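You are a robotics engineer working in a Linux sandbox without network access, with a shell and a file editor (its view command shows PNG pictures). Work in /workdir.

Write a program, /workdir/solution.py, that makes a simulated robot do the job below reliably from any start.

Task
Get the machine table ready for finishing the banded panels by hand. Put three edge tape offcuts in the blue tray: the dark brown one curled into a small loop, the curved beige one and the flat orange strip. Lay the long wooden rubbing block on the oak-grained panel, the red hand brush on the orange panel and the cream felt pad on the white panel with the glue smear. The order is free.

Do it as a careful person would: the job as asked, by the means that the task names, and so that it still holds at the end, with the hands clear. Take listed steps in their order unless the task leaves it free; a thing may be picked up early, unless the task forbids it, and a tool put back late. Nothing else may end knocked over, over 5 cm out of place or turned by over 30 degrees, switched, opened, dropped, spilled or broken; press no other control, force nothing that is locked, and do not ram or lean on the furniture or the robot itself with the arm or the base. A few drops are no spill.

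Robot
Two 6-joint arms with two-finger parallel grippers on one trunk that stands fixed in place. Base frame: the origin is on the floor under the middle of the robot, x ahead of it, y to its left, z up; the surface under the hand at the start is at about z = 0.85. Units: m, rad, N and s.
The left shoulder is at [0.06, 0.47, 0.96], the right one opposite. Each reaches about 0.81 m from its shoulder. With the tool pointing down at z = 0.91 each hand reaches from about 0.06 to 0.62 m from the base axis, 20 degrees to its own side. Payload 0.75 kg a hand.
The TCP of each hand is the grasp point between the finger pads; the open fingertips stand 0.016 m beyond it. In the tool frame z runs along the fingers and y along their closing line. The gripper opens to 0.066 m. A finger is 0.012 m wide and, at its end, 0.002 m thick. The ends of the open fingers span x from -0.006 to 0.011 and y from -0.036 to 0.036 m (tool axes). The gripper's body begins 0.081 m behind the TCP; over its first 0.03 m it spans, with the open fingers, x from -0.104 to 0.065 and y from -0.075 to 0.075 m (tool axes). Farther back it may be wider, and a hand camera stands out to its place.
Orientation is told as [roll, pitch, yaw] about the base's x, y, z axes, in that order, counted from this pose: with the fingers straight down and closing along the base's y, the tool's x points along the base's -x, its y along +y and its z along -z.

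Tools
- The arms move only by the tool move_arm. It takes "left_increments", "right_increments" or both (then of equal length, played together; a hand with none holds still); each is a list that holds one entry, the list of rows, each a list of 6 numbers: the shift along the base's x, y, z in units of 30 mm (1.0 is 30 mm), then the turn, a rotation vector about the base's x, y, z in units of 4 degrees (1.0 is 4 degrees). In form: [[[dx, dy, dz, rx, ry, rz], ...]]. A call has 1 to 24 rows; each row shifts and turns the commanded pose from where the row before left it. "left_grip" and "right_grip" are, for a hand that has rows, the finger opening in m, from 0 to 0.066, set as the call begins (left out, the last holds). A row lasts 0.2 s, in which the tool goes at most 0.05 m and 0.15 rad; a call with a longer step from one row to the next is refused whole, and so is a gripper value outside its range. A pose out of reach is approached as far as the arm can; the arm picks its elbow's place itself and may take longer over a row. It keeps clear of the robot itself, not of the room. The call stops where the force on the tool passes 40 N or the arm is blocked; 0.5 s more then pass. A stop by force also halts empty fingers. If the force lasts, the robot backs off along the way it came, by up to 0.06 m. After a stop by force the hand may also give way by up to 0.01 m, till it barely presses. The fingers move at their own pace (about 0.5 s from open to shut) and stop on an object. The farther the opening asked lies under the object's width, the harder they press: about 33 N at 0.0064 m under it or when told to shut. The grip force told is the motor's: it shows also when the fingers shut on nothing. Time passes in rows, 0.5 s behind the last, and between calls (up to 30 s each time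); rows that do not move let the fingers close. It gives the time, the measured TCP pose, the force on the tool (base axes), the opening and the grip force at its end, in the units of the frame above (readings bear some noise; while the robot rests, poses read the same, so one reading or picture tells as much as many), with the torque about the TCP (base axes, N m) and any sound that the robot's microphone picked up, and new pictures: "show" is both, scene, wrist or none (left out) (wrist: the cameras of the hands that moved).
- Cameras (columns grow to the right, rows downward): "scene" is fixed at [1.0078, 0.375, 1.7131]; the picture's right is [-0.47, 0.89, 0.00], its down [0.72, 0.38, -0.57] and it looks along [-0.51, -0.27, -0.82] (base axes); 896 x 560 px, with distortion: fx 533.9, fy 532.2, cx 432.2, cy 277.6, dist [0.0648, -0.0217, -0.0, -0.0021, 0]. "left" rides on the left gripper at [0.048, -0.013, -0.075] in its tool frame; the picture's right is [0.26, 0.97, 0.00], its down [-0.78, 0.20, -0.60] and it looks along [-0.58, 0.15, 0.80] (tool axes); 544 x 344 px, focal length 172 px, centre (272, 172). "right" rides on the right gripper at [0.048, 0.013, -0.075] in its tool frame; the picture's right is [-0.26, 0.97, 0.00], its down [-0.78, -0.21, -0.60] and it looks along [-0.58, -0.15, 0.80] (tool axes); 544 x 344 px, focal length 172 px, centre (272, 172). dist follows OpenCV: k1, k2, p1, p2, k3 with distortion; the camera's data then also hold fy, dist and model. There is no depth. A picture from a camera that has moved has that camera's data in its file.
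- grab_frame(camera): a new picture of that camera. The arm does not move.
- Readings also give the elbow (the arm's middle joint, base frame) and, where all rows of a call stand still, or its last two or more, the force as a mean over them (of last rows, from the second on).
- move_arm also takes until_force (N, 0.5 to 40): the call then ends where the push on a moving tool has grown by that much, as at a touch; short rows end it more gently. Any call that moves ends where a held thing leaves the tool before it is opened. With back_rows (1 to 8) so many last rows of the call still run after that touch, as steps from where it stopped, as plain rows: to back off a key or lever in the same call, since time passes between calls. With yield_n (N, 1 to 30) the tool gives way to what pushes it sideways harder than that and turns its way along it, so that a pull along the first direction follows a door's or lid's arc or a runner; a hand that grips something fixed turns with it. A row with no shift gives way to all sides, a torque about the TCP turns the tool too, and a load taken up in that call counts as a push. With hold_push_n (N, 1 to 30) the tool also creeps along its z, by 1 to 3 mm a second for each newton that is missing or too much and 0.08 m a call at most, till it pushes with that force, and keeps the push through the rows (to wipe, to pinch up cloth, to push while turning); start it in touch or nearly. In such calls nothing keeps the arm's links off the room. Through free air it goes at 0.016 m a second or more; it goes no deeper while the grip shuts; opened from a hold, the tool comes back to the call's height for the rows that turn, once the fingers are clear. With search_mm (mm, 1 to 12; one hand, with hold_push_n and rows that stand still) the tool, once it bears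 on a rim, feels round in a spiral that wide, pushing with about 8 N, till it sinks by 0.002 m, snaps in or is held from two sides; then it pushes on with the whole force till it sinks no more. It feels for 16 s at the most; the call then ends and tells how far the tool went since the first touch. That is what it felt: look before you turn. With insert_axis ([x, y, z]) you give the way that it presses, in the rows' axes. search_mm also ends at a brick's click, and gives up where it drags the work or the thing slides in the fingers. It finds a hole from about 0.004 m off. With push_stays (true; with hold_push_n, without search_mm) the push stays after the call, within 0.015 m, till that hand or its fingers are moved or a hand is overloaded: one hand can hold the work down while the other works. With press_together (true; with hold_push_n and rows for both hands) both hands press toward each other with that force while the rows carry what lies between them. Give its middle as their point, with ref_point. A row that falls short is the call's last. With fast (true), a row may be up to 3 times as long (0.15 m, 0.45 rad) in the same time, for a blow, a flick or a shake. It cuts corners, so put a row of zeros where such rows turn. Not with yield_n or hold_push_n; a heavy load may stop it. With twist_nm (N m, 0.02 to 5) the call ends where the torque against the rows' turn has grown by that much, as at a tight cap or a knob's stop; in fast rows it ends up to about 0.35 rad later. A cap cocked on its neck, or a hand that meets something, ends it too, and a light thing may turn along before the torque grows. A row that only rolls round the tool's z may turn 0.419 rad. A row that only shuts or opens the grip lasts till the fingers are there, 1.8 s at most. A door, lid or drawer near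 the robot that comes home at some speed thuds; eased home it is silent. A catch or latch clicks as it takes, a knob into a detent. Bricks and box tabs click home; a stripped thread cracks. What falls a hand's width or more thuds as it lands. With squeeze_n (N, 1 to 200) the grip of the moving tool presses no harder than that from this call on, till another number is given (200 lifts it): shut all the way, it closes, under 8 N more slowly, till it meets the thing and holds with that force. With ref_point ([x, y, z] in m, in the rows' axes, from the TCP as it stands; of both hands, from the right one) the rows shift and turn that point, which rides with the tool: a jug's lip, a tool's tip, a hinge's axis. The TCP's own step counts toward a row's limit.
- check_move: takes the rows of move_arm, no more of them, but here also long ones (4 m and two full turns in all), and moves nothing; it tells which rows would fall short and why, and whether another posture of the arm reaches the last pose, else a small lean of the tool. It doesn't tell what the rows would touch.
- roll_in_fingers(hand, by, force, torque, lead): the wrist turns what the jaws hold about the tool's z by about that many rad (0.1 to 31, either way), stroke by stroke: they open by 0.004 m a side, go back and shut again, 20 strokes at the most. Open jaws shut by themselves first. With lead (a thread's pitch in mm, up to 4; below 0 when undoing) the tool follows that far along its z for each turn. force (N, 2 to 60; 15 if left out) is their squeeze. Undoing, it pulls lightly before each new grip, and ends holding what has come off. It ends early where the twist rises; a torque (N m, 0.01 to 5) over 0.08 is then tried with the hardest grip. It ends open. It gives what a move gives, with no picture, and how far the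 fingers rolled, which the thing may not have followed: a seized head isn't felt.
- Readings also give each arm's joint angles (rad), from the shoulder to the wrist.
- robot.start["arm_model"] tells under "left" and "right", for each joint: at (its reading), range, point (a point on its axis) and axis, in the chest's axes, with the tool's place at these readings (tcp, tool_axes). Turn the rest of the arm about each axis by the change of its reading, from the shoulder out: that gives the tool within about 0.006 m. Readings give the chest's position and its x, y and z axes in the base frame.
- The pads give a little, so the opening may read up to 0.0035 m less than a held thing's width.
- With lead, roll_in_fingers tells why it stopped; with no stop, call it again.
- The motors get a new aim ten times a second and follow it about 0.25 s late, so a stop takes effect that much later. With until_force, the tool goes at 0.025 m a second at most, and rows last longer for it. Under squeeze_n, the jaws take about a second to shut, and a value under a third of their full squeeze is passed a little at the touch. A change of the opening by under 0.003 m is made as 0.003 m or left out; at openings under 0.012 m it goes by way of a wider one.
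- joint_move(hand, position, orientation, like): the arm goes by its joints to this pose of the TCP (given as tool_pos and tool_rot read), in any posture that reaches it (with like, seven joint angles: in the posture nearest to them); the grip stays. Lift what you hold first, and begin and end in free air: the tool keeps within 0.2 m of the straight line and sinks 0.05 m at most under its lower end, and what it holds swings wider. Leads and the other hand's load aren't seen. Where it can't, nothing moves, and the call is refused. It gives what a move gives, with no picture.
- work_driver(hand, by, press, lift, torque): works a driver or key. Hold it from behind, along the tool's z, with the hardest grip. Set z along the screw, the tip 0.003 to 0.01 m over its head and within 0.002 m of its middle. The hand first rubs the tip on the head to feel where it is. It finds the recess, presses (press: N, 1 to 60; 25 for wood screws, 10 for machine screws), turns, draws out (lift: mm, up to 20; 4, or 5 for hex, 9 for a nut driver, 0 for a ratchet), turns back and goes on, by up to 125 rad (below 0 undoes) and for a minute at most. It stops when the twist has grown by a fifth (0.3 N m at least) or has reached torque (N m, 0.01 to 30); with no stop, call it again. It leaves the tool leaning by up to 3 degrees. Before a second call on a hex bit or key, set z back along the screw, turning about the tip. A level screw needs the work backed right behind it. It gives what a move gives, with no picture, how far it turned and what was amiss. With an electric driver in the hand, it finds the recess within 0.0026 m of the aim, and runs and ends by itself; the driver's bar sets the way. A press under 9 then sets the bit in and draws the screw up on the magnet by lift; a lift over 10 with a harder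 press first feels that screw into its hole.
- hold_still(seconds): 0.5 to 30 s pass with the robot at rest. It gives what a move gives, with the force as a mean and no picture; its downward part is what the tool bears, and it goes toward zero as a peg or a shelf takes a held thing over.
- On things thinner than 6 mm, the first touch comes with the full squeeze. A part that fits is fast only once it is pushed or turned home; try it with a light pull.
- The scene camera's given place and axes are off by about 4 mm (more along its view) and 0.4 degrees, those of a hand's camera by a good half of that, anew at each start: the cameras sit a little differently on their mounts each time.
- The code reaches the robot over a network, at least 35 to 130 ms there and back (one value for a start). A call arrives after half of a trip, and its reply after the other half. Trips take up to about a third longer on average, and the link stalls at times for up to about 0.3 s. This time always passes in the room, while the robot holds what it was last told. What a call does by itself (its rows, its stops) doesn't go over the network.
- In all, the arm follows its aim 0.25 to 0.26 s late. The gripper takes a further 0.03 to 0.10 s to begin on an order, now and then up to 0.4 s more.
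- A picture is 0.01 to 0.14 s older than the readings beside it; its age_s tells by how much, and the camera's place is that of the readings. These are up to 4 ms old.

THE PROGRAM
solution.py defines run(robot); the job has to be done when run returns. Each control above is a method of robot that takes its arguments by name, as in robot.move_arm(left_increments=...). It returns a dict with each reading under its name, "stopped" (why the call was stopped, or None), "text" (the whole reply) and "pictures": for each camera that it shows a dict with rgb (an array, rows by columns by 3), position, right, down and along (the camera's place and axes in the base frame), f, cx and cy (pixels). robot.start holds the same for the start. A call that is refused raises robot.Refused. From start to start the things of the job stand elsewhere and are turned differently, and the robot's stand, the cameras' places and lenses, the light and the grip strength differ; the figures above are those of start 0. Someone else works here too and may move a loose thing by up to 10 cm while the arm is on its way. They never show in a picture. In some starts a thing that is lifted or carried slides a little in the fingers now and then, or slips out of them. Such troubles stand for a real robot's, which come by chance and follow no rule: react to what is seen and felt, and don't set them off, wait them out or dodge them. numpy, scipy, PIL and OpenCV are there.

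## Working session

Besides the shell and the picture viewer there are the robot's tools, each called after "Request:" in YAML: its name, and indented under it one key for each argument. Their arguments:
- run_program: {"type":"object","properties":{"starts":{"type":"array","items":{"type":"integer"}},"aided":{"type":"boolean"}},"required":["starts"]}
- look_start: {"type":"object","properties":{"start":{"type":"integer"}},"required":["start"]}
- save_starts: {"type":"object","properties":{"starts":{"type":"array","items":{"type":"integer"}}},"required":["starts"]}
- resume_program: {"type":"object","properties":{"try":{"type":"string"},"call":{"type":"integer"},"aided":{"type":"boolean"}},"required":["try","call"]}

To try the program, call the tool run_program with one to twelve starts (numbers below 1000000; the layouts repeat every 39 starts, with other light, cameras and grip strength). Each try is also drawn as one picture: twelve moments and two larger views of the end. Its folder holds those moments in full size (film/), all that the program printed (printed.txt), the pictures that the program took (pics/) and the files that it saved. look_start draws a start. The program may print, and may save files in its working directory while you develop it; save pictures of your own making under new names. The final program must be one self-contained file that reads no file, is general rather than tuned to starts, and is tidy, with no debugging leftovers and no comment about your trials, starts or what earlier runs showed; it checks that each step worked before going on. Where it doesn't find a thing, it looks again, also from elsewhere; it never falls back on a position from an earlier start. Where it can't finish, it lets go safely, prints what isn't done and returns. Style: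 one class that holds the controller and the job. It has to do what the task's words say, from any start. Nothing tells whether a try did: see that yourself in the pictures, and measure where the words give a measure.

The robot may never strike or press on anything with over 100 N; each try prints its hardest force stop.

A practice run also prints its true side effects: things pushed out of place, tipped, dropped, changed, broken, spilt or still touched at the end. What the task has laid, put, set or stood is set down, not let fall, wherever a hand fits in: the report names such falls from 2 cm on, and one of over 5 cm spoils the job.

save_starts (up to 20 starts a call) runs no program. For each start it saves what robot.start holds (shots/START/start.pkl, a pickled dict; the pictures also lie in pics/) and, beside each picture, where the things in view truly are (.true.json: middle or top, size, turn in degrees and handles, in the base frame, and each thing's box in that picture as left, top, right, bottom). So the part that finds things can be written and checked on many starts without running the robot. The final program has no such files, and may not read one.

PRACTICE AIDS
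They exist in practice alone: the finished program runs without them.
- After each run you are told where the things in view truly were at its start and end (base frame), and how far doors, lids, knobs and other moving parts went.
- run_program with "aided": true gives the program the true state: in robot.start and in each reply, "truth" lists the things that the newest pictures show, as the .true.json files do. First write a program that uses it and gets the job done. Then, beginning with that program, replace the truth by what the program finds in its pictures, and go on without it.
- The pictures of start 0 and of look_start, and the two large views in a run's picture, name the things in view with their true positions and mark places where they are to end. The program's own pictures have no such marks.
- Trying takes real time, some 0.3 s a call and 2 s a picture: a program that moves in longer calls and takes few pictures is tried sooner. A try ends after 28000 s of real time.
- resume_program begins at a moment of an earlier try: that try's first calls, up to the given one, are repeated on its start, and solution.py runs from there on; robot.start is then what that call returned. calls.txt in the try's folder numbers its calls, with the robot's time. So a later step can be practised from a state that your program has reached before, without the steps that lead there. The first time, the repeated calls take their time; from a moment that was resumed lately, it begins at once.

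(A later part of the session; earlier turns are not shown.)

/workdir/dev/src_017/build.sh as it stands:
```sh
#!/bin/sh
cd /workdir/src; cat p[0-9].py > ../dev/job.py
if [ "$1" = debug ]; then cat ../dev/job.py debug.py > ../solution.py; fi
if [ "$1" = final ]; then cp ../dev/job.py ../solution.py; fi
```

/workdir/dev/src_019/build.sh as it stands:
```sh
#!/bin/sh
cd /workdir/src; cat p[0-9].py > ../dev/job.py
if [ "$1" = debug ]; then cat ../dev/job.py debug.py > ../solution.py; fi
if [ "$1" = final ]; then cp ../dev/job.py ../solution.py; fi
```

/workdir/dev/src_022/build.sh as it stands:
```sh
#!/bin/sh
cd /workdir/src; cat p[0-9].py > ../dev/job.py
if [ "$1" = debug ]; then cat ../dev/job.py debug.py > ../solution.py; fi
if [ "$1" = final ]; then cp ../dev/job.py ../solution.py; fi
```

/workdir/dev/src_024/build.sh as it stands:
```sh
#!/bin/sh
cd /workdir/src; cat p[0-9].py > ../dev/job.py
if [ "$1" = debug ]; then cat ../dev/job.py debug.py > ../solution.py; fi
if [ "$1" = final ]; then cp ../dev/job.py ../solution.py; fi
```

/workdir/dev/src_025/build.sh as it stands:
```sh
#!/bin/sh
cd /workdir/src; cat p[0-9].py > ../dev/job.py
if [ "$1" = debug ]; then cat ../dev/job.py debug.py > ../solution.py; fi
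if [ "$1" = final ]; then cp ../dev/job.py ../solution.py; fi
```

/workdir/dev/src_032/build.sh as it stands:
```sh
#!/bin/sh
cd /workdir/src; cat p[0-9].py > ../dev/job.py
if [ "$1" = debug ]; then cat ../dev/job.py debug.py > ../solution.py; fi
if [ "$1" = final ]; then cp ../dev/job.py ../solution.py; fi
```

```bash
cd /workdir; cat src/p4.py; cat src/p3.py
```

```text
# ---------------------------------------------------------------- choosing grips and places

OVERHANG = 0.022  # how far the flat strip is slid out over the table's edge


def wariness(frames, tried):
    """The cost of the frames being much like those that were tried before."""
    costs = np.zeros(len(frames))
    for other in tried:
        squares = (frames - other) ** 2
        shifts, spins = squares[:, :3, 3].sum(axis=1), squares[:, :3, :3].sum(axis=(1, 2))
        costs += 2 * np.exp(-shifts / 0.02 ** 2 - spins / 0.35 ** 2)
    return costs


def grasps(thing, holds, tips, distance, tried):
    """Ways to take the thing, cheapest first; a way's grasp is the tool's pose in the thing's axes."""
    form = thing.shape
    rows = [(hold, flip, tilt) for hold in holds for flip in (0, np.pi) for tilt in np.arange(-25, 51, 5) * DEG]
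    local = np.array([tool_pose(x, y, tips, yaw + flip, tilt) for (x, y, yaw, _), flip, tilt in rows])
    costs = np.array([hold[3] + 1.5 * tilt ** 2 for hold, _, tilt in rows])
    palms = apply(local, PALM_POINTS)
    outside = (np.einsum('gnk,pfk->gnpf', palms, form.planes[..., :3]) + form.planes[..., 3]).max(axis=3).min(axis=2)
    costs += crowding(np.minimum(outside, palms[..., 2]), 0.02)
    frames = thing.pose @ local
    costs += wariness(frames, tried) + 0.3 * (1 + frames[:, 0, 0])  # the camera should face the table
    tight = np.array([crowding(distance(apply(frames, hand_points(opening))), 0.012) + 0.3 * k
                      for k, opening in enumerate(form.openings)])
    costs += tight.min(axis=0)
    ways = [SimpleNamespace(cost=cost, hand=hand, grasp=grasp, opening=form.openings[k]) for hand in SHOULDERS
            for cost, grasp, k in zip(costs + posture_cost(hand, frames), local, tight.argmin(axis=0))]
    return sorted((way for way in ways if np.isfinite(way.cost)), key=lambda way: way.cost)


def spots_on(support, thing, heights, shared):
    """Poses for the thing on the support, with their costs; if shared, it should keep to one side.

    In the tray, a pose may lie a little above the floor so that the hand stays clear of the rim.
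    """
    half, floor, walled = support.shape.size[:2] / 2, SUPPORTS[support.name], support.name == 'tray'
    x, y, yaw = combinations(np.linspace(-0.7, 0.7, 19), np.linspace(-0.7, 0.7, 15), np.arange(0, 360, 7.5) * DEG).T
    local = flat(x * half[0], y * half[1], yaw, floor)
    points = apply(local, thing.shape.underside)
    margin = (half - abs(apply(local, thing.shape.foot)[..., :2])).min(axis=(1, 2))
    costs = (0.5 if walled else 3.0) * (x ** 2 + y ** 2) + 8 * ramp(margin, 0.012, -0.04) ** 2
    costs += 3 * ramp((half - abs(points[..., :2])).min(axis=(1, 2)), 0.005, -0.12)
    if shared:
        costs += 40 * (np.minimum(points[..., 1].max(axis=1), -points[..., 1].min(axis=1)) + 0.03)
    inside = margin > (0.004 if walled else -0.04)
    frames, distance = support.pose @ local[inside], distance_field(heights, TABLE + floor)
    costs = costs[inside] + crowding(distance(apply(frames, thing.shape.underside)), 0.007)
    lifts = (0.003, 0.008, 0.013) if walled else (0.0,)
    return SimpleNamespace(base=support, poses=np.vstack([raised(frames, lift) for lift in lifts]), distance=distance,
                           costs=np.concatenate([costs + 5000 * lift ** 2 for lift in lifts]))


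def spots_on_table(edge, things, goal, thing, heights, cost):
    """Free poses among the things from which to take one anew, best with a leaning grip that reaches far."""
    along = apply(np.linalg.inv(edge.pose), np.array([other.pose[:3, 3] for other in things]))[:, 1]
    x, y, yaw = combinations(np.arange(0.06, 0.3, 0.02), np.arange(along.min(), along.max() + 0.01, 0.02),
                             np.arange(0, 360, 15) * DEG).T
    local, distance = flat(x, y, yaw), distance_field(heights, TABLE)
    points, frames = apply(local, thing.shape.underside), edge.pose @ local
    costs = cost + 15 * np.hypot(x - 0.1, frames[:, 1, 3] - goal.pose[1, 3]) + 5 * (points[..., 0].min(axis=1) < 0.01)
    costs += 2 * crowding(distance(apply(edge.pose, points)), 0.02)
    x, y, yaw, _ = thing.shape.holds[-1]
    tools = frames @ tool_pose(x, y, thing.shape.tips, yaw + np.pi, 50 * DEG)
    costs += np.minimum(posture_cost('left' if goal.pose[1, 3] > 0 else 'right', tools), 5)
    costs += crowding(distance(apply(tools, PALM_POINTS[::4])), 0.04)
    return SimpleNamespace(base=edge, poses=frames, costs=costs, distance=distance)


def best_spot(hand, spots, grasp, opening, start, bound, shift=None):
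    """The cost and pose of the cheapest spot, if it is under the bound, for a tool that comes from start.

    Where the arm's shift is known, its whole reach may be used.
    """
    tools = spots.poses @ grasp
    turning = abs(joints_for(hand, tools)[0][:, 5] - joints_for(hand, start)[0][5])
    costs = posture_cost(hand, tools) if shift is None else posture_cost(hand, pose(position=-shift) @ tools, 0)
    costs += spots.costs + 0.15 * turning + 0.2 * (1 + tools[:, 0, 0])
    costs += np.linalg.norm(tools[:, :2, 3] - start[:2, 3], axis=1)
    best, points = (np.inf, None), hand_points(opening)
    for batch in np.array_split(np.argsort(costs), len(costs) // 200 + 1)[:12]:
        if costs[batch[0]] < min(bound, best[0]):
            full = costs[batch] + 1.5 * crowding(spots.distance(apply(tools[batch], points)), 0.012)
            best = min(best, (full.min(), spots.poses[batch[full.argmin()]]), key=lambda spot: spot[0])
    return best


def plan_carry(thing, ways, choices):
    """The cheapest of the ways to take the thing, counting the best spot among the choices that it allows."""
    best = SimpleNamespace(cost=np.inf)
    for spots in choices:
        for way in ways:
            if way.cost + spots.costs.min() < best.cost:
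                cost = way.cost + best_spot(way.hand, spots, way.grasp, thing.shape.openings[-1],
                                            thing.pose @ way.grasp, best.cost - way.cost)[0]
                if cost < best.cost:
                    best = SimpleNamespace(cost=cost, way=way)
    return best


def plan_laying(held, tool, shift, choices):
    """The best spot for a held thing: its base, its floor and its pose in the base's axes, pitched if need be."""
    best = SimpleNamespace(cost=np.inf)
    form, grasp = held.thing.shape, np.linalg.inv(held.grip)
    for spots in choices:
        for pitch in np.array([0, 4, -4, 8, -8, 15, -15, 25, -25, 40, -40, 60, -60]) * DEG:
            pitched = pose(turn(pitch * grasp[:3, 1]))
            lowest = apply(pitched, np.vstack(form.solids))[:, 2].min()
            pitched = raised(pitched, -min(lowest, apply(pitched @ grasp, FINGERTIP[None])[0, 2]))
            gaps, priced = apply(pitched, form.foot)[:, 2], copy(spots)
            falls = spots.poses[:, 2, 3] - spots.poses[:, 2, 3].min() + gaps.mean()
            priced.costs = spots.costs + 200 * gaps.max() + 8 * ramp(falls, 0.013, 0.025)
            priced.costs += 5 * crowding(apply(pitched @ grasp, PALM_POINTS)[:, 2], 0.012)
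            cost, frame = best_spot(held.hand, priced, pitched @ grasp, form.openings[-1], tool, best.cost, shift)
            if cost < best.cost:
                best = SimpleNamespace(cost=cost, base=spots.base, floor=frame[2, 3],
                                       local=np.linalg.inv(spots.base.pose) @ frame @ pitched)
    return best


def plan_slide(strip, edge, heights, tried):
    """A way to take the strip by its trailing half, and the poses to slide it through till it overhangs the edge."""
    distance = distance_field(heights, TABLE)
    best = SimpleNamespace(cost=np.inf)
    exits = np.arange(-0.4, 0.4, 0.015)
    for way in grasps(strip, holds_along([-0.016, 0.016], cost=0), 0.0, distance, tried)[:40]:
        if way.cost > best.cost:
            break
        ends = edge.pose @ flat(0.035 - OVERHANG, exits, 0 if way.grasp[0, 3] > 0 else np.pi)
        points = np.vstack([strip.shape.underside, apply(way.grasp, hand_points(0.03)[::2])])
        spin = between(strip.pose, ends[0])[5]
        rolls = joints_for(way.hand, ends @ way.grasp)[0][:, 5] - joints_for(way.hand, strip.pose @ way.grasp)[0][5]
        costs = way.cost + posture_cost(way.hand, ends @ way.grasp) + 0.5 * abs(spin) + 9 * (abs(rolls + spin) > np.pi)
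        costs += 3 * np.linalg.norm(ends[:, :2, 3] - strip.pose[:2, 3], axis=1)
        costs += crowding(distance(apply(ends, points)), 0.04)
        for k in np.argsort(costs)[:8]:
            for share, aside in combinations([0.25, 0.5, 0.75], [0, -0.03, 0.03, -0.07, 0.07]):
                x, y = strip.pose[:2, 3] + share * (ends[k, :2, 3] - strip.pose[:2, 3]) + (0, aside)
                via = flat(x, y, yaw_of(ends[k]), TABLE)
                path = np.array(line(strip.pose, via, 0.01, 0.15) + line(via, ends[k], 0.01))
                gaps = distance(apply(path, points))
                cost = costs[k] + 5 * abs(aside) + 0.5 * crowding(gaps, 0.02).sum()
                if cost < best.cost:
                    best = SimpleNamespace(cost=cost, way=way, stops=[via, ends[k]])
    return best


# ---------------------------------------------------------------- the arms

SHOULDERS = {'left': np.array([0.06, 0.47, 0.96]), 'right': np.array([0.06, -0.47, 0.96])}
UPPER_ARM, FOREARM, HAND = 0.3059, 0.2999, 0.1997
LONGEST_SPAN = 0.576  # shoulder to wrist; a straighter arm reads wild forces
STICTION = np.array([0.003, 0.014, 0.007, 0.0025, 0.004, 0.002])  # rad that each joint trails its aim
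FLAWS = np.array([0.014, 0.005, 0.006, 0.045, 0.027, 0.035, 0.005, 0.005, 0.002])  # the joints' offsets, then the arm's
DRIFT = np.repeat([0.0015, 0.003, 0.002], 3)  # how far these may change from one look to the next
SIGHT = np.repeat([0.0005, 0.002], 3)  # how finely a look tells the tool's place and turn
DOWN = np.diag([-1.0, 1.0, -1.0])
FINGERTIP = np.array([0.0033, 0.0, 0.016])


def joints_for(hand, frames, longest=UPPER_ARM + FOREARM - 0.0005):
    """Waist, shoulder, elbow, forearm roll, wrist bend and wrist roll, and the span from shoulder to wrist.

    Beyond the longest span, the joints are those for the nearest pose of the same height and orientation.
    """
    along, closing = frames[..., :3, 2], frames[..., :3, 1]
    x, y, z = np.moveaxis(frames[..., :3, 3] - HAND * along - SHOULDERS[hand], -1, 0)
    waist, radius = np.arctan2(y, x), np.hypot(x, y)
    span = np.hypot(radius, z)
    usable = np.clip(span, 0.05, longest)
    radius = np.sqrt(np.maximum(usable ** 2 - z ** 2, 0))
    lean = np.arctan2(radius, z) - np.arccos((UPPER_ARM ** 2 + usable ** 2 - FOREARM ** 2) / (2 * UPPER_ARM * usable))
    bend = np.arccos((usable ** 2 - UPPER_ARM ** 2 - FOREARM ** 2) / (2 * UPPER_ARM * FOREARM))
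    level = np.sin(lean + bend)
    forearm = np.stack([level * np.cos(waist), level * np.sin(waist), np.cos(lean + bend)], axis=-1)
    elbow_axis = np.stack([-np.sin(waist), np.cos(waist), 0 * waist], axis=-1)
    wrist_axis = unit(np.cross(forearm, along))

    def angle(start, end, axis):
        return np.arctan2(np.sum(np.cross(start, end) * axis, axis=-1), np.sum(start * end, axis=-1))

    return np.stack([waist, lean, bend, angle(elbow_axis, wrist_axis, forearm), angle(forearm, along, wrist_axis),
                     angle(wrist_axis, closing, along)], axis=-1), span


def frame_for(hand, joints):
    frame = pose(position=SHOULDERS[hand])
    for angle, axis, length in zip(joints, (2, 1, 1, 2, 1, 2), (0, UPPER_ARM, FOREARM, 0, HAND, 0)):
        frame = frame @ pose(turn(angle * np.eye(3)[axis])) @ pose(position=length * UP)
    return frame


def jacobian(hand, joints):
    """How the tool moves with each joint and with a shift of the whole arm."""
    frame = frame_for(hand, joints)
    steps = [between(frame, frame_for(hand, joints + 1e-5 * axis)) / 1e-5 for axis in np.eye(6)]
    return np.c_[np.transpose(steps), np.eye(6, 3)]


def posture_cost(hand, frames, spare=0.013):
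    """How awkward the tool poses, and those a little above them, are for the arm; infinite if out of reach.

    Some reach is kept spare for the gap between the true pose and the read one.
    """
    joints, span = joints_for(hand, raised(frames, 0.04))
    elbow, forearm, wrist, roll = np.moveaxis(joints, -1, 0)[2:]
    limits = np.array([ramp(span + spare, 0.53, 0.591), ramp(elbow, 2.3, 2.6), ramp(abs(forearm), 0.3, 1.5),
                       ramp(wrist, 2.0, 2.13), ramp(wrist, 0.5, 0.25), ramp(abs(roll), 2.3, 2.9)])
    return np.where(limits.max(axis=0) < 1, 1.5 * (np.sum(limits ** 2, axis=0) + limits[0] ** 2), np.inf)


def tool_pose(x, y, z, yaw, tilt=0.0):
    """The tool with its fingertips at that point, closing across yaw and leaning toward it by tilt."""
    return flat(x, y, yaw, z + 0.008) @ pose(turn([0, -tilt, 0]) @ DOWN) @ pose(position=0.008 * UP - FINGERTIP)


def finger_points(opening):
    """Points on both fingers, in the tool's axes."""
    tip, root = FINGERS[1].solids[0][:4], FINGERS[1].solids[1][4:]
    tip, root = (np.vstack([ring, (ring + np.roll(ring, 1, axis=0))[1::2] / 2]) for ring in (tip, root))
    knuckle = combinations([-0.021, 0.032], [0, 0.01, 0.02, 0.03], [-0.048, -0.06, -0.072])
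    points = np.vstack([*np.linspace(tip, root, 8), knuckle]) + (0, opening / 2, 0)
    return np.vstack([points, points * (1, -1, 1)])


PALM_POINTS = np.vstack([combinations(np.linspace(-0.104, 0.065, 13), np.linspace(-0.075, 0.075, 11), [-0.081]),
                         combinations([0.04, 0.05, 0.06], np.linspace(-0.03, 0.03, 7), [-0.07]),  # the camera
                         combinations([-0.1, 0, 0.1], [-0.075, 0, 0.075], [-0.13]),
                         combinations([-0.05, 0.05], [-0.05, 0.05], [-HAND])])


def hand_points(opening):
    return np.vstack([finger_points(opening), PALM_POINTS])


# ---------------------------------------------------------------- free space

CELL = 0.003
GRID = combinations(np.arange(0.05, 0.95, CELL), np.arange(-0.75, 0.75, CELL)).reshape(300, 500, 2)


def cells(points):
    index = np.round((points[..., :2] - GRID[0, 0]) / CELL).astype(int)
    return np.clip(index[..., 0], 0, GRID.shape[0] - 1), np.clip(index[..., 1], 0, GRID.shape[1] - 1)


def height_map(things, clutter):
    heights = clutter.copy()
    for thing in things:
        for solid in thing.shape.solids:
            corners = apply(thing.pose, solid)
            mask = np.zeros(heights.shape, np.uint8)
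            cv2.fillConvexPoly(mask, cv2.convexHull(np.int32(cells(corners)[::-1]).T.copy()), 1)
            heights = np.maximum(heights, mask * np.float32(corners[:, 2].max()))
    return heights


def distance_field(heights, floor):
    """A function that tells how far points are from whatever rises above the floor."""
    levels = np.arange(floor + 0.004, TABLE + 0.25, CELL)
    field = [np.full(heights.shape, 1.0, np.float32)]
    for level in levels:
        beside = cv2.distanceTransform(np.uint8(heights < level), cv2.DIST_L2, 5) * CELL - CELL / 2
        field.append(np.minimum(beside, field[-1] + CELL))
    field = np.array(field[1:])

    def distance(points):
        layers = np.clip((points[..., 2] - levels[0]) / CELL, 0, len(levels) - 1).astype(int)
        return field[(layers,) + cells(points)]

    return distance


def crowding(distances, wanted):
    """The cost of the least of each row of distances being under the wanted one."""
    least = distances.min(axis=-1)
    return 3 * ramp(least, wanted, 0) ** 2 + 10 * np.mean(distances <= 0, axis=-1) ** 0.3


def clutter_heights(views, things, edge):
    """How high dark or gaudy things that are no part of the job may stand, as far as no view rules it out."""
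    columns = at_height(GRID[::4, ::4], TABLE)
    points = columns + np.arange(0.0, 0.18, 0.01)[:, None, None, None] * UP
    filled, seen = np.ones(points.shape[:-1], bool), np.zeros(columns.shape[:-1], bool)
    for view in views:
        red, yellow, light = np.moveaxis(view.tint, -1, 0)
        odd = (light - 3 * np.maximum(red, 0) < -0.65) | (np.hypot(red, yellow) > 0.3)
        odd = np.uint8(odd & (cv2.dilate(silhouettes(view, things), np.ones((9, 9))) == 0))
        odd = cv2.morphologyEx(odd, cv2.MORPH_OPEN, np.ones((3, 3)))
        odd = cv2.morphologyEx(odd, cv2.MORPH_CLOSE, np.ones((25, 25)))
        pixels = project(view, points)
        shown = sample(view.clear, pixels) > 0.99
        filled &= ~shown | (sample(odd, pixels) > 0)
        seen |= shown[0]
    filled[1:] = np.logical_and.accumulate(filled[1:], axis=0)
    tops = 0.01 * filled[1:].sum(axis=0) * (filled[0] & seen & (apply(np.linalg.inv(edge), columns)[..., 0] > 0.03))
    tops = cv2.morphologyEx(np.float32(tops), cv2.MORPH_OPEN, np.ones((2, 2)))
    return TABLE + cv2.resize(cv2.dilate(tops, np.ones((3, 3))), GRID.shape[1::-1], interpolation=cv2.INTER_NEAREST)


def find_edge(view, guess, reach, length, spin):
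    """The pose of the table's near edge, sought round a guess, and how clearly it shows.

    Its x points onto the table and its y runs along the edge.
    """
    red, yellow, light = np.moveaxis(view.tint, -1, 0)
    bare = ramp(np.hypot(red, yellow), 0.06, 0.03) * ramp(light, -0.7, -0.2)
    xs, ys = np.arange(-reach, reach, 0.001), np.linspace(-length, length, 141)
    best = (-np.inf, guess)
    for yaw in np.arange(-spin, spin + 0.001, DEG / 4):
        pixels = project(view, apply(guess @ flat(0, 0, yaw), at_height(combinations(xs, ys), 0)))
        like, shown = (sample(image, pixels).reshape(len(xs), len(ys)) for image in (bare, view.clear))
        shown = (shown[8:] > 0.99) & (shown[:-8] > 0.99)
        rises = sum(like[4 + k:len(xs) - 4 + k] - like[4 - k:len(xs) - 4 - k] for k in range(1, 5)) / 4
        profile = (rises * shown).sum(axis=1) / np.maximum(shown.sum(axis=1), 40) * (1 + 2 * xs[4:-4])
        if profile.max() > best[0]:
            best = (profile.max(), guess @ flat(0, 0, yaw) @ flat(xs[4 + profile.argmax()], 0, 0))
    return best[1], best[0]
```

```bash
cd /workdir; cat src/p1.py
```

```text
"""Put three edge tape offcuts in the tray and lay block, brush and pad on their panels.

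Things are found by fitting their known shapes to the colour edges in the pictures. The same fit
tells where a hand's camera, and so the hand, truly is among them, which the joints do not.
"""
from copy import copy
from types import SimpleNamespace

import cv2
import numpy as np
from scipy.spatial import ConvexHull
from scipy.spatial.transform import Rotation

TABLE = 0.85
UP = np.array([0.0, 0.0, 1.0])
DEG = np.pi / 180
GOALS = {'brush': 'orange panel', 'block': 'oak panel', 'pad': 'white panel',
         'strip': 'tray', 'curve': 'tray', 'loop': 'tray'}
SUPPORTS = {'tray': 0.005, 'orange panel': 0.018, 'oak panel': 0.018, 'white panel': 0.018}  # floor heights


# ---------------------------------------------------------------- poses (4 x 4)

def pose(rotation=np.eye(3), position=(0, 0, 0)):
    out = np.eye(4)
    out[:3, :3], out[:3, 3] = rotation, position
    return out


def turn(vector):
    return Rotation.from_rotvec(vector).as_matrix()


def flat(x, y, yaw, z=0.0):
    """A level pose, or one for each entry where arrays are given."""
    x, y, yaw, z = np.broadcast_arrays(x, y, yaw, z)
    out = np.tile(np.eye(4), x.shape + (1, 1))
    out[..., 0, 0] = out[..., 1, 1] = np.cos(yaw)
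    out[..., 1, 0], out[..., 0, 1] = np.sin(yaw), -np.sin(yaw)
    out[..., :3, 3] = np.stack([x, y, z], axis=-1)
    return out


def raised(frames, height):
    return flat(0, 0, 0, height) @ frames


def apply(frames, points):
    return points @ np.swapaxes(frames[..., :3, :3], -1, -2) + frames[..., None, :3, 3]


def nudged(frames, step):
    """The frames shifted by step[:3] and turned about their own origins by step[3:]."""
    out = pose(turn(step[3:])) @ frames
    out[..., :3, 3] = frames[..., :3, 3] + step[:3]
    return out


def between(start, end):
    """The step that nudges start into end."""
    spin = Rotation.from_matrix(end[:3, :3] @ start[:3, :3].T).as_rotvec()
    return np.r_[end[:3, 3] - start[:3, 3], spin]


def yaw_of(frames):
    return np.arctan2(frames[..., 1, 0], frames[..., 0, 0])


def unit(vectors):
    return vectors / (np.linalg.norm(vectors, axis=-1, keepdims=True) + 1e-12)


def ramp(values, low, high):
    return np.clip((values - low) / (high - low), 0, 1)


def line(start, end, stride=0.02, spin=0.08):
    """Poses along the straight way to the end."""
    step = between(start, end)
    count = int(max(np.linalg.norm(step[:3]) / stride, np.linalg.norm(step[3:]) / spin)) + 1
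    return [nudged(start, step * (k + 1) / count) for k in range(count)]


def near_to(first, second, shift, spin):
    step = between(first, second)
    return np.linalg.norm(step[:3]) < shift and np.linalg.norm(step[3:]) < spin


def combinations(*ranges):
    return np.stack(np.meshgrid(*ranges, indexing='ij'), axis=-1).reshape(-1, len(ranges))


# ---------------------------------------------------------------- shapes, made of convex parts

def rounded(length, width, radius, steps):
    """The outline of a rectangle with round corners."""
    points = []
    for k, signs in enumerate(((1, 1), (-1, 1), (-1, -1), (1, -1))):
        angles = (k + np.linspace(0, 1, steps)) * np.pi / 2
        middle = np.array([length / 2 - radius, width / 2 - radius]) * signs
        points.extend(middle + radius * np.c_[np.cos(angles), np.sin(angles)])
    return np.array(points)


def at_height(outline, z):
    return np.concatenate([outline, np.zeros_like(outline[..., :1]) + z], axis=-1)


def prism(outline, bottom, top):
    return np.vstack([at_height(outline, bottom), at_height(outline, top)])


def slab(length, width, bottom, top, bevel=0.0):
    return np.vstack([prism(rounded(length - 2 * bevel, width - 2 * bevel, 0, 1), bottom, top),
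                      prism(rounded(length, width, bevel, 2), bottom + bevel, top - bevel)])


def wall(line, height, thickness):
    """A thin upright wall along a line, one part for each of its stretches."""
    side = unit(np.gradient(line, axis=0)) @ np.array([[0, 1], [-1, 0]]) * thickness / 2
    return [prism(np.vstack([(line + side)[k:k + 2], (line - side)[k:k + 2]]), 0, height)
            for k in range(len(line) - 1)]


def bar(*sections):
    """A bar along x through bevelled sections (x, width, bottom, top, bevel)."""
    return np.array([(x, y, z + (bottom + top) / 2) for x, width, bottom, top, bevel in sections
                     for y, z in rounded(width, top - bottom, bevel, 2)])


def underside(solids, spacing):
    """Points along the lower edges of the solids."""
    points = []
    for solid in solids:
        ring = at_height(solid[ConvexHull(solid[:, :2]).vertices, :2], solid[:, 2].min())
        for start, end in zip(ring, np.roll(ring, -1, axis=0)):
            points.extend(np.linspace(start, end, int(np.linalg.norm(end - start) / spacing) + 2))
    return np.array(points)[np.unique(np.round(np.array(points) / 0.003), axis=0, return_index=True)[1]]


def shape(colour, parts, plain=(), period=np.pi, swing=0.15, shut=0.0, soft=False, veiled=False, **grip):
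    """A shape whose parts show the colour, while its plain parts only take up room or, if it is veiled, hide them.

    swing: how freely a fit may pitch it between the fingers. shut: the opening to shut to. soft: whether
    it squashes. grip: holds (rows of x, y, yaw, cost), the fingertips' height there, the width
    between the fingers, and the openings to come with, widest first.
    """
    solids = list(parts) + list(plain)
    faces = [np.unique(ConvexHull(part).equations.round(6), axis=0) for part in solids]
    planes = np.array([np.resize(face, (max(map(len, faces)), 4)) for face in faces])
    size = np.ptp(np.vstack(solids), axis=0)
    lower = underside(solids, size[0] / 20)
    return SimpleNamespace(colour=colour, parts=list(parts), solids=solids, planes=planes, period=period,
                           size=size, underside=lower, foot=lower[lower[:, 2] < 0.002],
                           swing=swing, shut=shut, soft=soft, veiled=veiled, **grip)


def holds_along(places, middle=0.0, cost=15.0):
    return np.array([(x, 0, 0, cost * abs(x - middle)) for x in places])


def curled_tape(colour, line, height, period, holds):
    """Tape standing on its edge, held by its wall at the line's points named in holds, each at a cost."""
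    heading = np.gradient(line, axis=0)
    rows = [(*line[k], np.arctan2(heading[k, 1], heading[k, 0]), cost) for k, cost in holds.items()]
    return shape(colour, wall(line, height, 0.001), period=period, swing=0.02, holds=np.array(rows), tips=0.005,
                 width=0.001, openings=(0.022, 0.013))


def toppled(form, quarters, pitch=0.0, **grip):
    """The shape rolled over by so many quarter turns."""
    rolled = pose(turn([quarters * np.pi / 2, 0, 0]) @ turn([0, pitch, 0]))
    rolled[1, 3] = -apply(rolled, form.solids[0])[:, 1].mean()
    rolled[2, 3] = -apply(rolled, np.vstack(form.solids))[:, 2].min()
    solids = [apply(rolled, solid) for solid in form.solids]
    return shape(form.colour, solids[:len(form.parts)], solids[len(form.parts):], form.period, form.swing, **grip)


def make_shapes():
    """For each thing, the ways in which it can lie; the usual one comes first."""
    rim = rounded(0.167, 0.117, 0.009, 3)
    lap, bow = np.linspace(0, 2 * np.pi, 21), np.linspace(-0.833, 0.833, 11)
    handle = bar((-0.138, 0.0174, 0.0574, 0.075, 0.004), (0, 0.0214, 0.047, 0.068, 0.005))
    back = bar((-0.0195, 0.0334, 0.045, 0.0595, 0.003), (0.107, 0.0334, 0.045, 0.0595, 0.003),
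               (0.1405, 0.026, 0.046, 0.059, 0.003))
    bristles = bar((-0.012, 0.032, 0, 0.045, 0.001), (0.135, 0.032, 0, 0.045, 0.001))
    splayed = np.vstack([bristles, bar((-0.012, 0.062, 0.004, 0.006, 0), (0.145, 0.062, 0.004, 0.006, 0))])
    brush = shape('red', [handle, back], [bristles], 2 * np.pi, tips=0.039, width=0.033, openings=(0.06, 0.048),
                  holds=holds_along([-0.003, 0.01, 0.025, 0.04, 0.055, 0.07, 0.085], 0.025))
    pad = shape('cream', [slab(0.0845, 0.0545, 0, 0.025, 0.003)], holds=holds_along([-0.015, 0, 0.015]),
                tips=0.006, width=0.0545, openings=(0.066,), soft=True)
    curve = curled_tape('beige', np.c_[0.075 * np.sin(bow), 0.075 * np.cos(bow) - 0.0628], 0.022, 2 * np.pi,
                        {2: 0.6, 3: 0.3, 4: 0.1, 5: 0, 6: 0.1, 7: 0.3, 8: 0.6})
    by_handle = {'holds': holds_along([-0.036, -0.048]), 'tips': 0.005, 'width': 0.021, 'openings': (0.05, 0.036)}
    by_edges = {'width': 0.022, 'openings': (0.04, 0.034), 'shut': 0.0195}
    return {
        'tray': [shape('blue', wall(np.vstack([rim, rim[:1]]), 0.045, 0.002) + [prism(rim, 0, 0.004)])],
        'orange panel': [shape('warm', [slab(0.3, 0.17, 0, 0.018)])],
        'oak panel': [shape('wood', [slab(0.26, 0.14, 0, 0.018)])],
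        'white panel': [shape('white', [slab(0.28, 0.16, 0.0175, 0.018)], [slab(0.279, 0.159, 0, 0.0175)])],
        'brush': [brush, toppled(brush, -1, **by_handle), toppled(brush, 1, **by_handle),
                  toppled(shape('red', [handle, back], [splayed], 2 * np.pi), 2, -0.057, veiled=True, **by_handle)],
        'block': [shape('wood', [slab(0.17, 0.0315, 0, 0.032, 0.001)], holds=holds_along(np.arange(-3, 4) * 0.015),
                        tips=0.008, width=0.0315, openings=(0.058, 0.044))],
        'pad': [pad, toppled(pad, 1, holds=pad.holds, tips=0.025, width=0.025, openings=(0.05, 0.038), soft=True)],
        'strip': [shape('orange', [slab(0.07, 0.022, 0, 0.001)], holds=holds_along([-0.027, 0.027], cost=0),
                        tips=-0.006, **by_edges)],
        'loop': [curled_tape('brown', np.c_[0.0445 * np.cos(lap), 0.0247 * np.sin(lap)], 0.018, np.pi,
                             {k + half: abs(k - 5) / 4 for half in (0, 10) for k in range(3, 8)})],
        'curve': [curve, toppled(curve, 1, holds=holds_along([-0.012, 0, 0.012]), tips=0.014, **by_edges),
                  toppled(curve, -1, holds=holds_along([-0.038, 0.038], cost=0), tips=0.003, **by_edges)],
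    }


def finger_shape(side):
    """One finger, in the tool's axes with the gripper shut."""
    tip = at_height(rounded(0.0098, 0.0018, 0, 1) + (0.0033, 0.0009), 0.016)
    root = at_height(np.array([(0.02, 0.024), (-0.016, 0.024), (-0.02, 0.0045), (0.02, 0)]), -0.04)
    waist = 0.65 * tip + 0.35 * root
    knuckle = np.array([(x, y, z) for y in (0, 0.03) for x, z in (
        (-0.019, -0.04), (0.023, -0.038), (0.032, -0.048), (0.032, -0.072), (-0.021, -0.058), (-0.012, -0.072))])
    parts = [(part + (0, 0.0003, 0)) * (1, side, 1)
             for part in (np.vstack([tip, waist]), np.vstack([waist, root]), knuckle)]
    return shape('black', parts[:1], parts[1:])


SHAPES = make_shapes()
FINGERS = {side: finger_shape(side) for side in (-1, 1)}


def level_play(shift, spin):
    return np.diag([shift, shift, 0, 0, 0, spin])


def body(name, form, frame):
    """A shape at a pose, which a fit may move by about its play.

    The fit tells what share of its outline is seen, how long that is in the picture, and how well it matches.
    """
    return SimpleNamespace(name=name, shape=form, pose=frame, play=np.zeros((6, 6)), share=0.0, extent=0.0, match=0.0)


def pierced(thing, eye, points, reach, margin=0.0):
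    """Which sight lines from the eye pass through the thing, up to reach times the way to the points.

    The reach may differ for each of its solids.
    """
    inverse, planes = np.linalg.inv(thing.pose), thing.shape.planes
    start, rays = inverse[:3] @ np.r_[eye, 1], (points - eye) @ inverse[:3, :3].T
    room = margin - planes[..., :3] @ start - planes[..., 3]
    rate = (rays @ planes[..., :3].reshape(-1, 3).T).reshape(len(rays), *room.shape)
    crossing = room / np.where(abs(rate) < 1e-12, 1e-12, rate)
    enter = np.where(rate <= -1e-12, crossing, 0).max(axis=2)
    leave = np.where(rate > -1e-12, crossing, np.inf).min(axis=2)
    return (np.maximum(enter, 0) < np.minimum(leave, reach)).any(axis=1)


def inset(support, points):
    """How far the points lie inside the support's outline."""
    local = apply(np.linalg.inv(support.pose), points)
    return (support.shape.size[:2] / 2 - abs(local[..., :2])).min(axis=-1)


def is_on(support, thing):
    """Whether the thing is wholly within the tray, or has its middle well on the panel."""
    if support.name == 'tray':
        return inset(support, apply(thing.pose, thing.shape.foot)).min() > -0.004
    return inset(support, thing.pose[None, :3, 3])[0] > 0.01


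def floor_height(things, points):
    """The height of the table, panel or tray floor under each point."""
    heights = np.full(points.shape[:-1], TABLE)
    for thing in things:
        if thing.name in SUPPORTS:
            heights[inset(thing, points) > 0] = TABLE + SUPPORTS[thing.name]
    return heights
```

```bash
cd /workdir; sh src/build.sh final; awk 'length>120' solution.py | wc -l; python -m pyflakes solution.py 2>&1 | head; grep -n "open(\|pickle\|truth\|import " solution.py; cp solution.py dev/final_043.py; cp -r src dev/src_043; wc -l solution.py
```

```text
0
python3.13: No module named pyflakes
6:from copy import copy
7:from types import SimpleNamespace
9:import cv2
10:import numpy as np
11:from scipy.spatial import ConvexHull
12:from scipy.spatial.transform import Rotation
1514 solution.py
```

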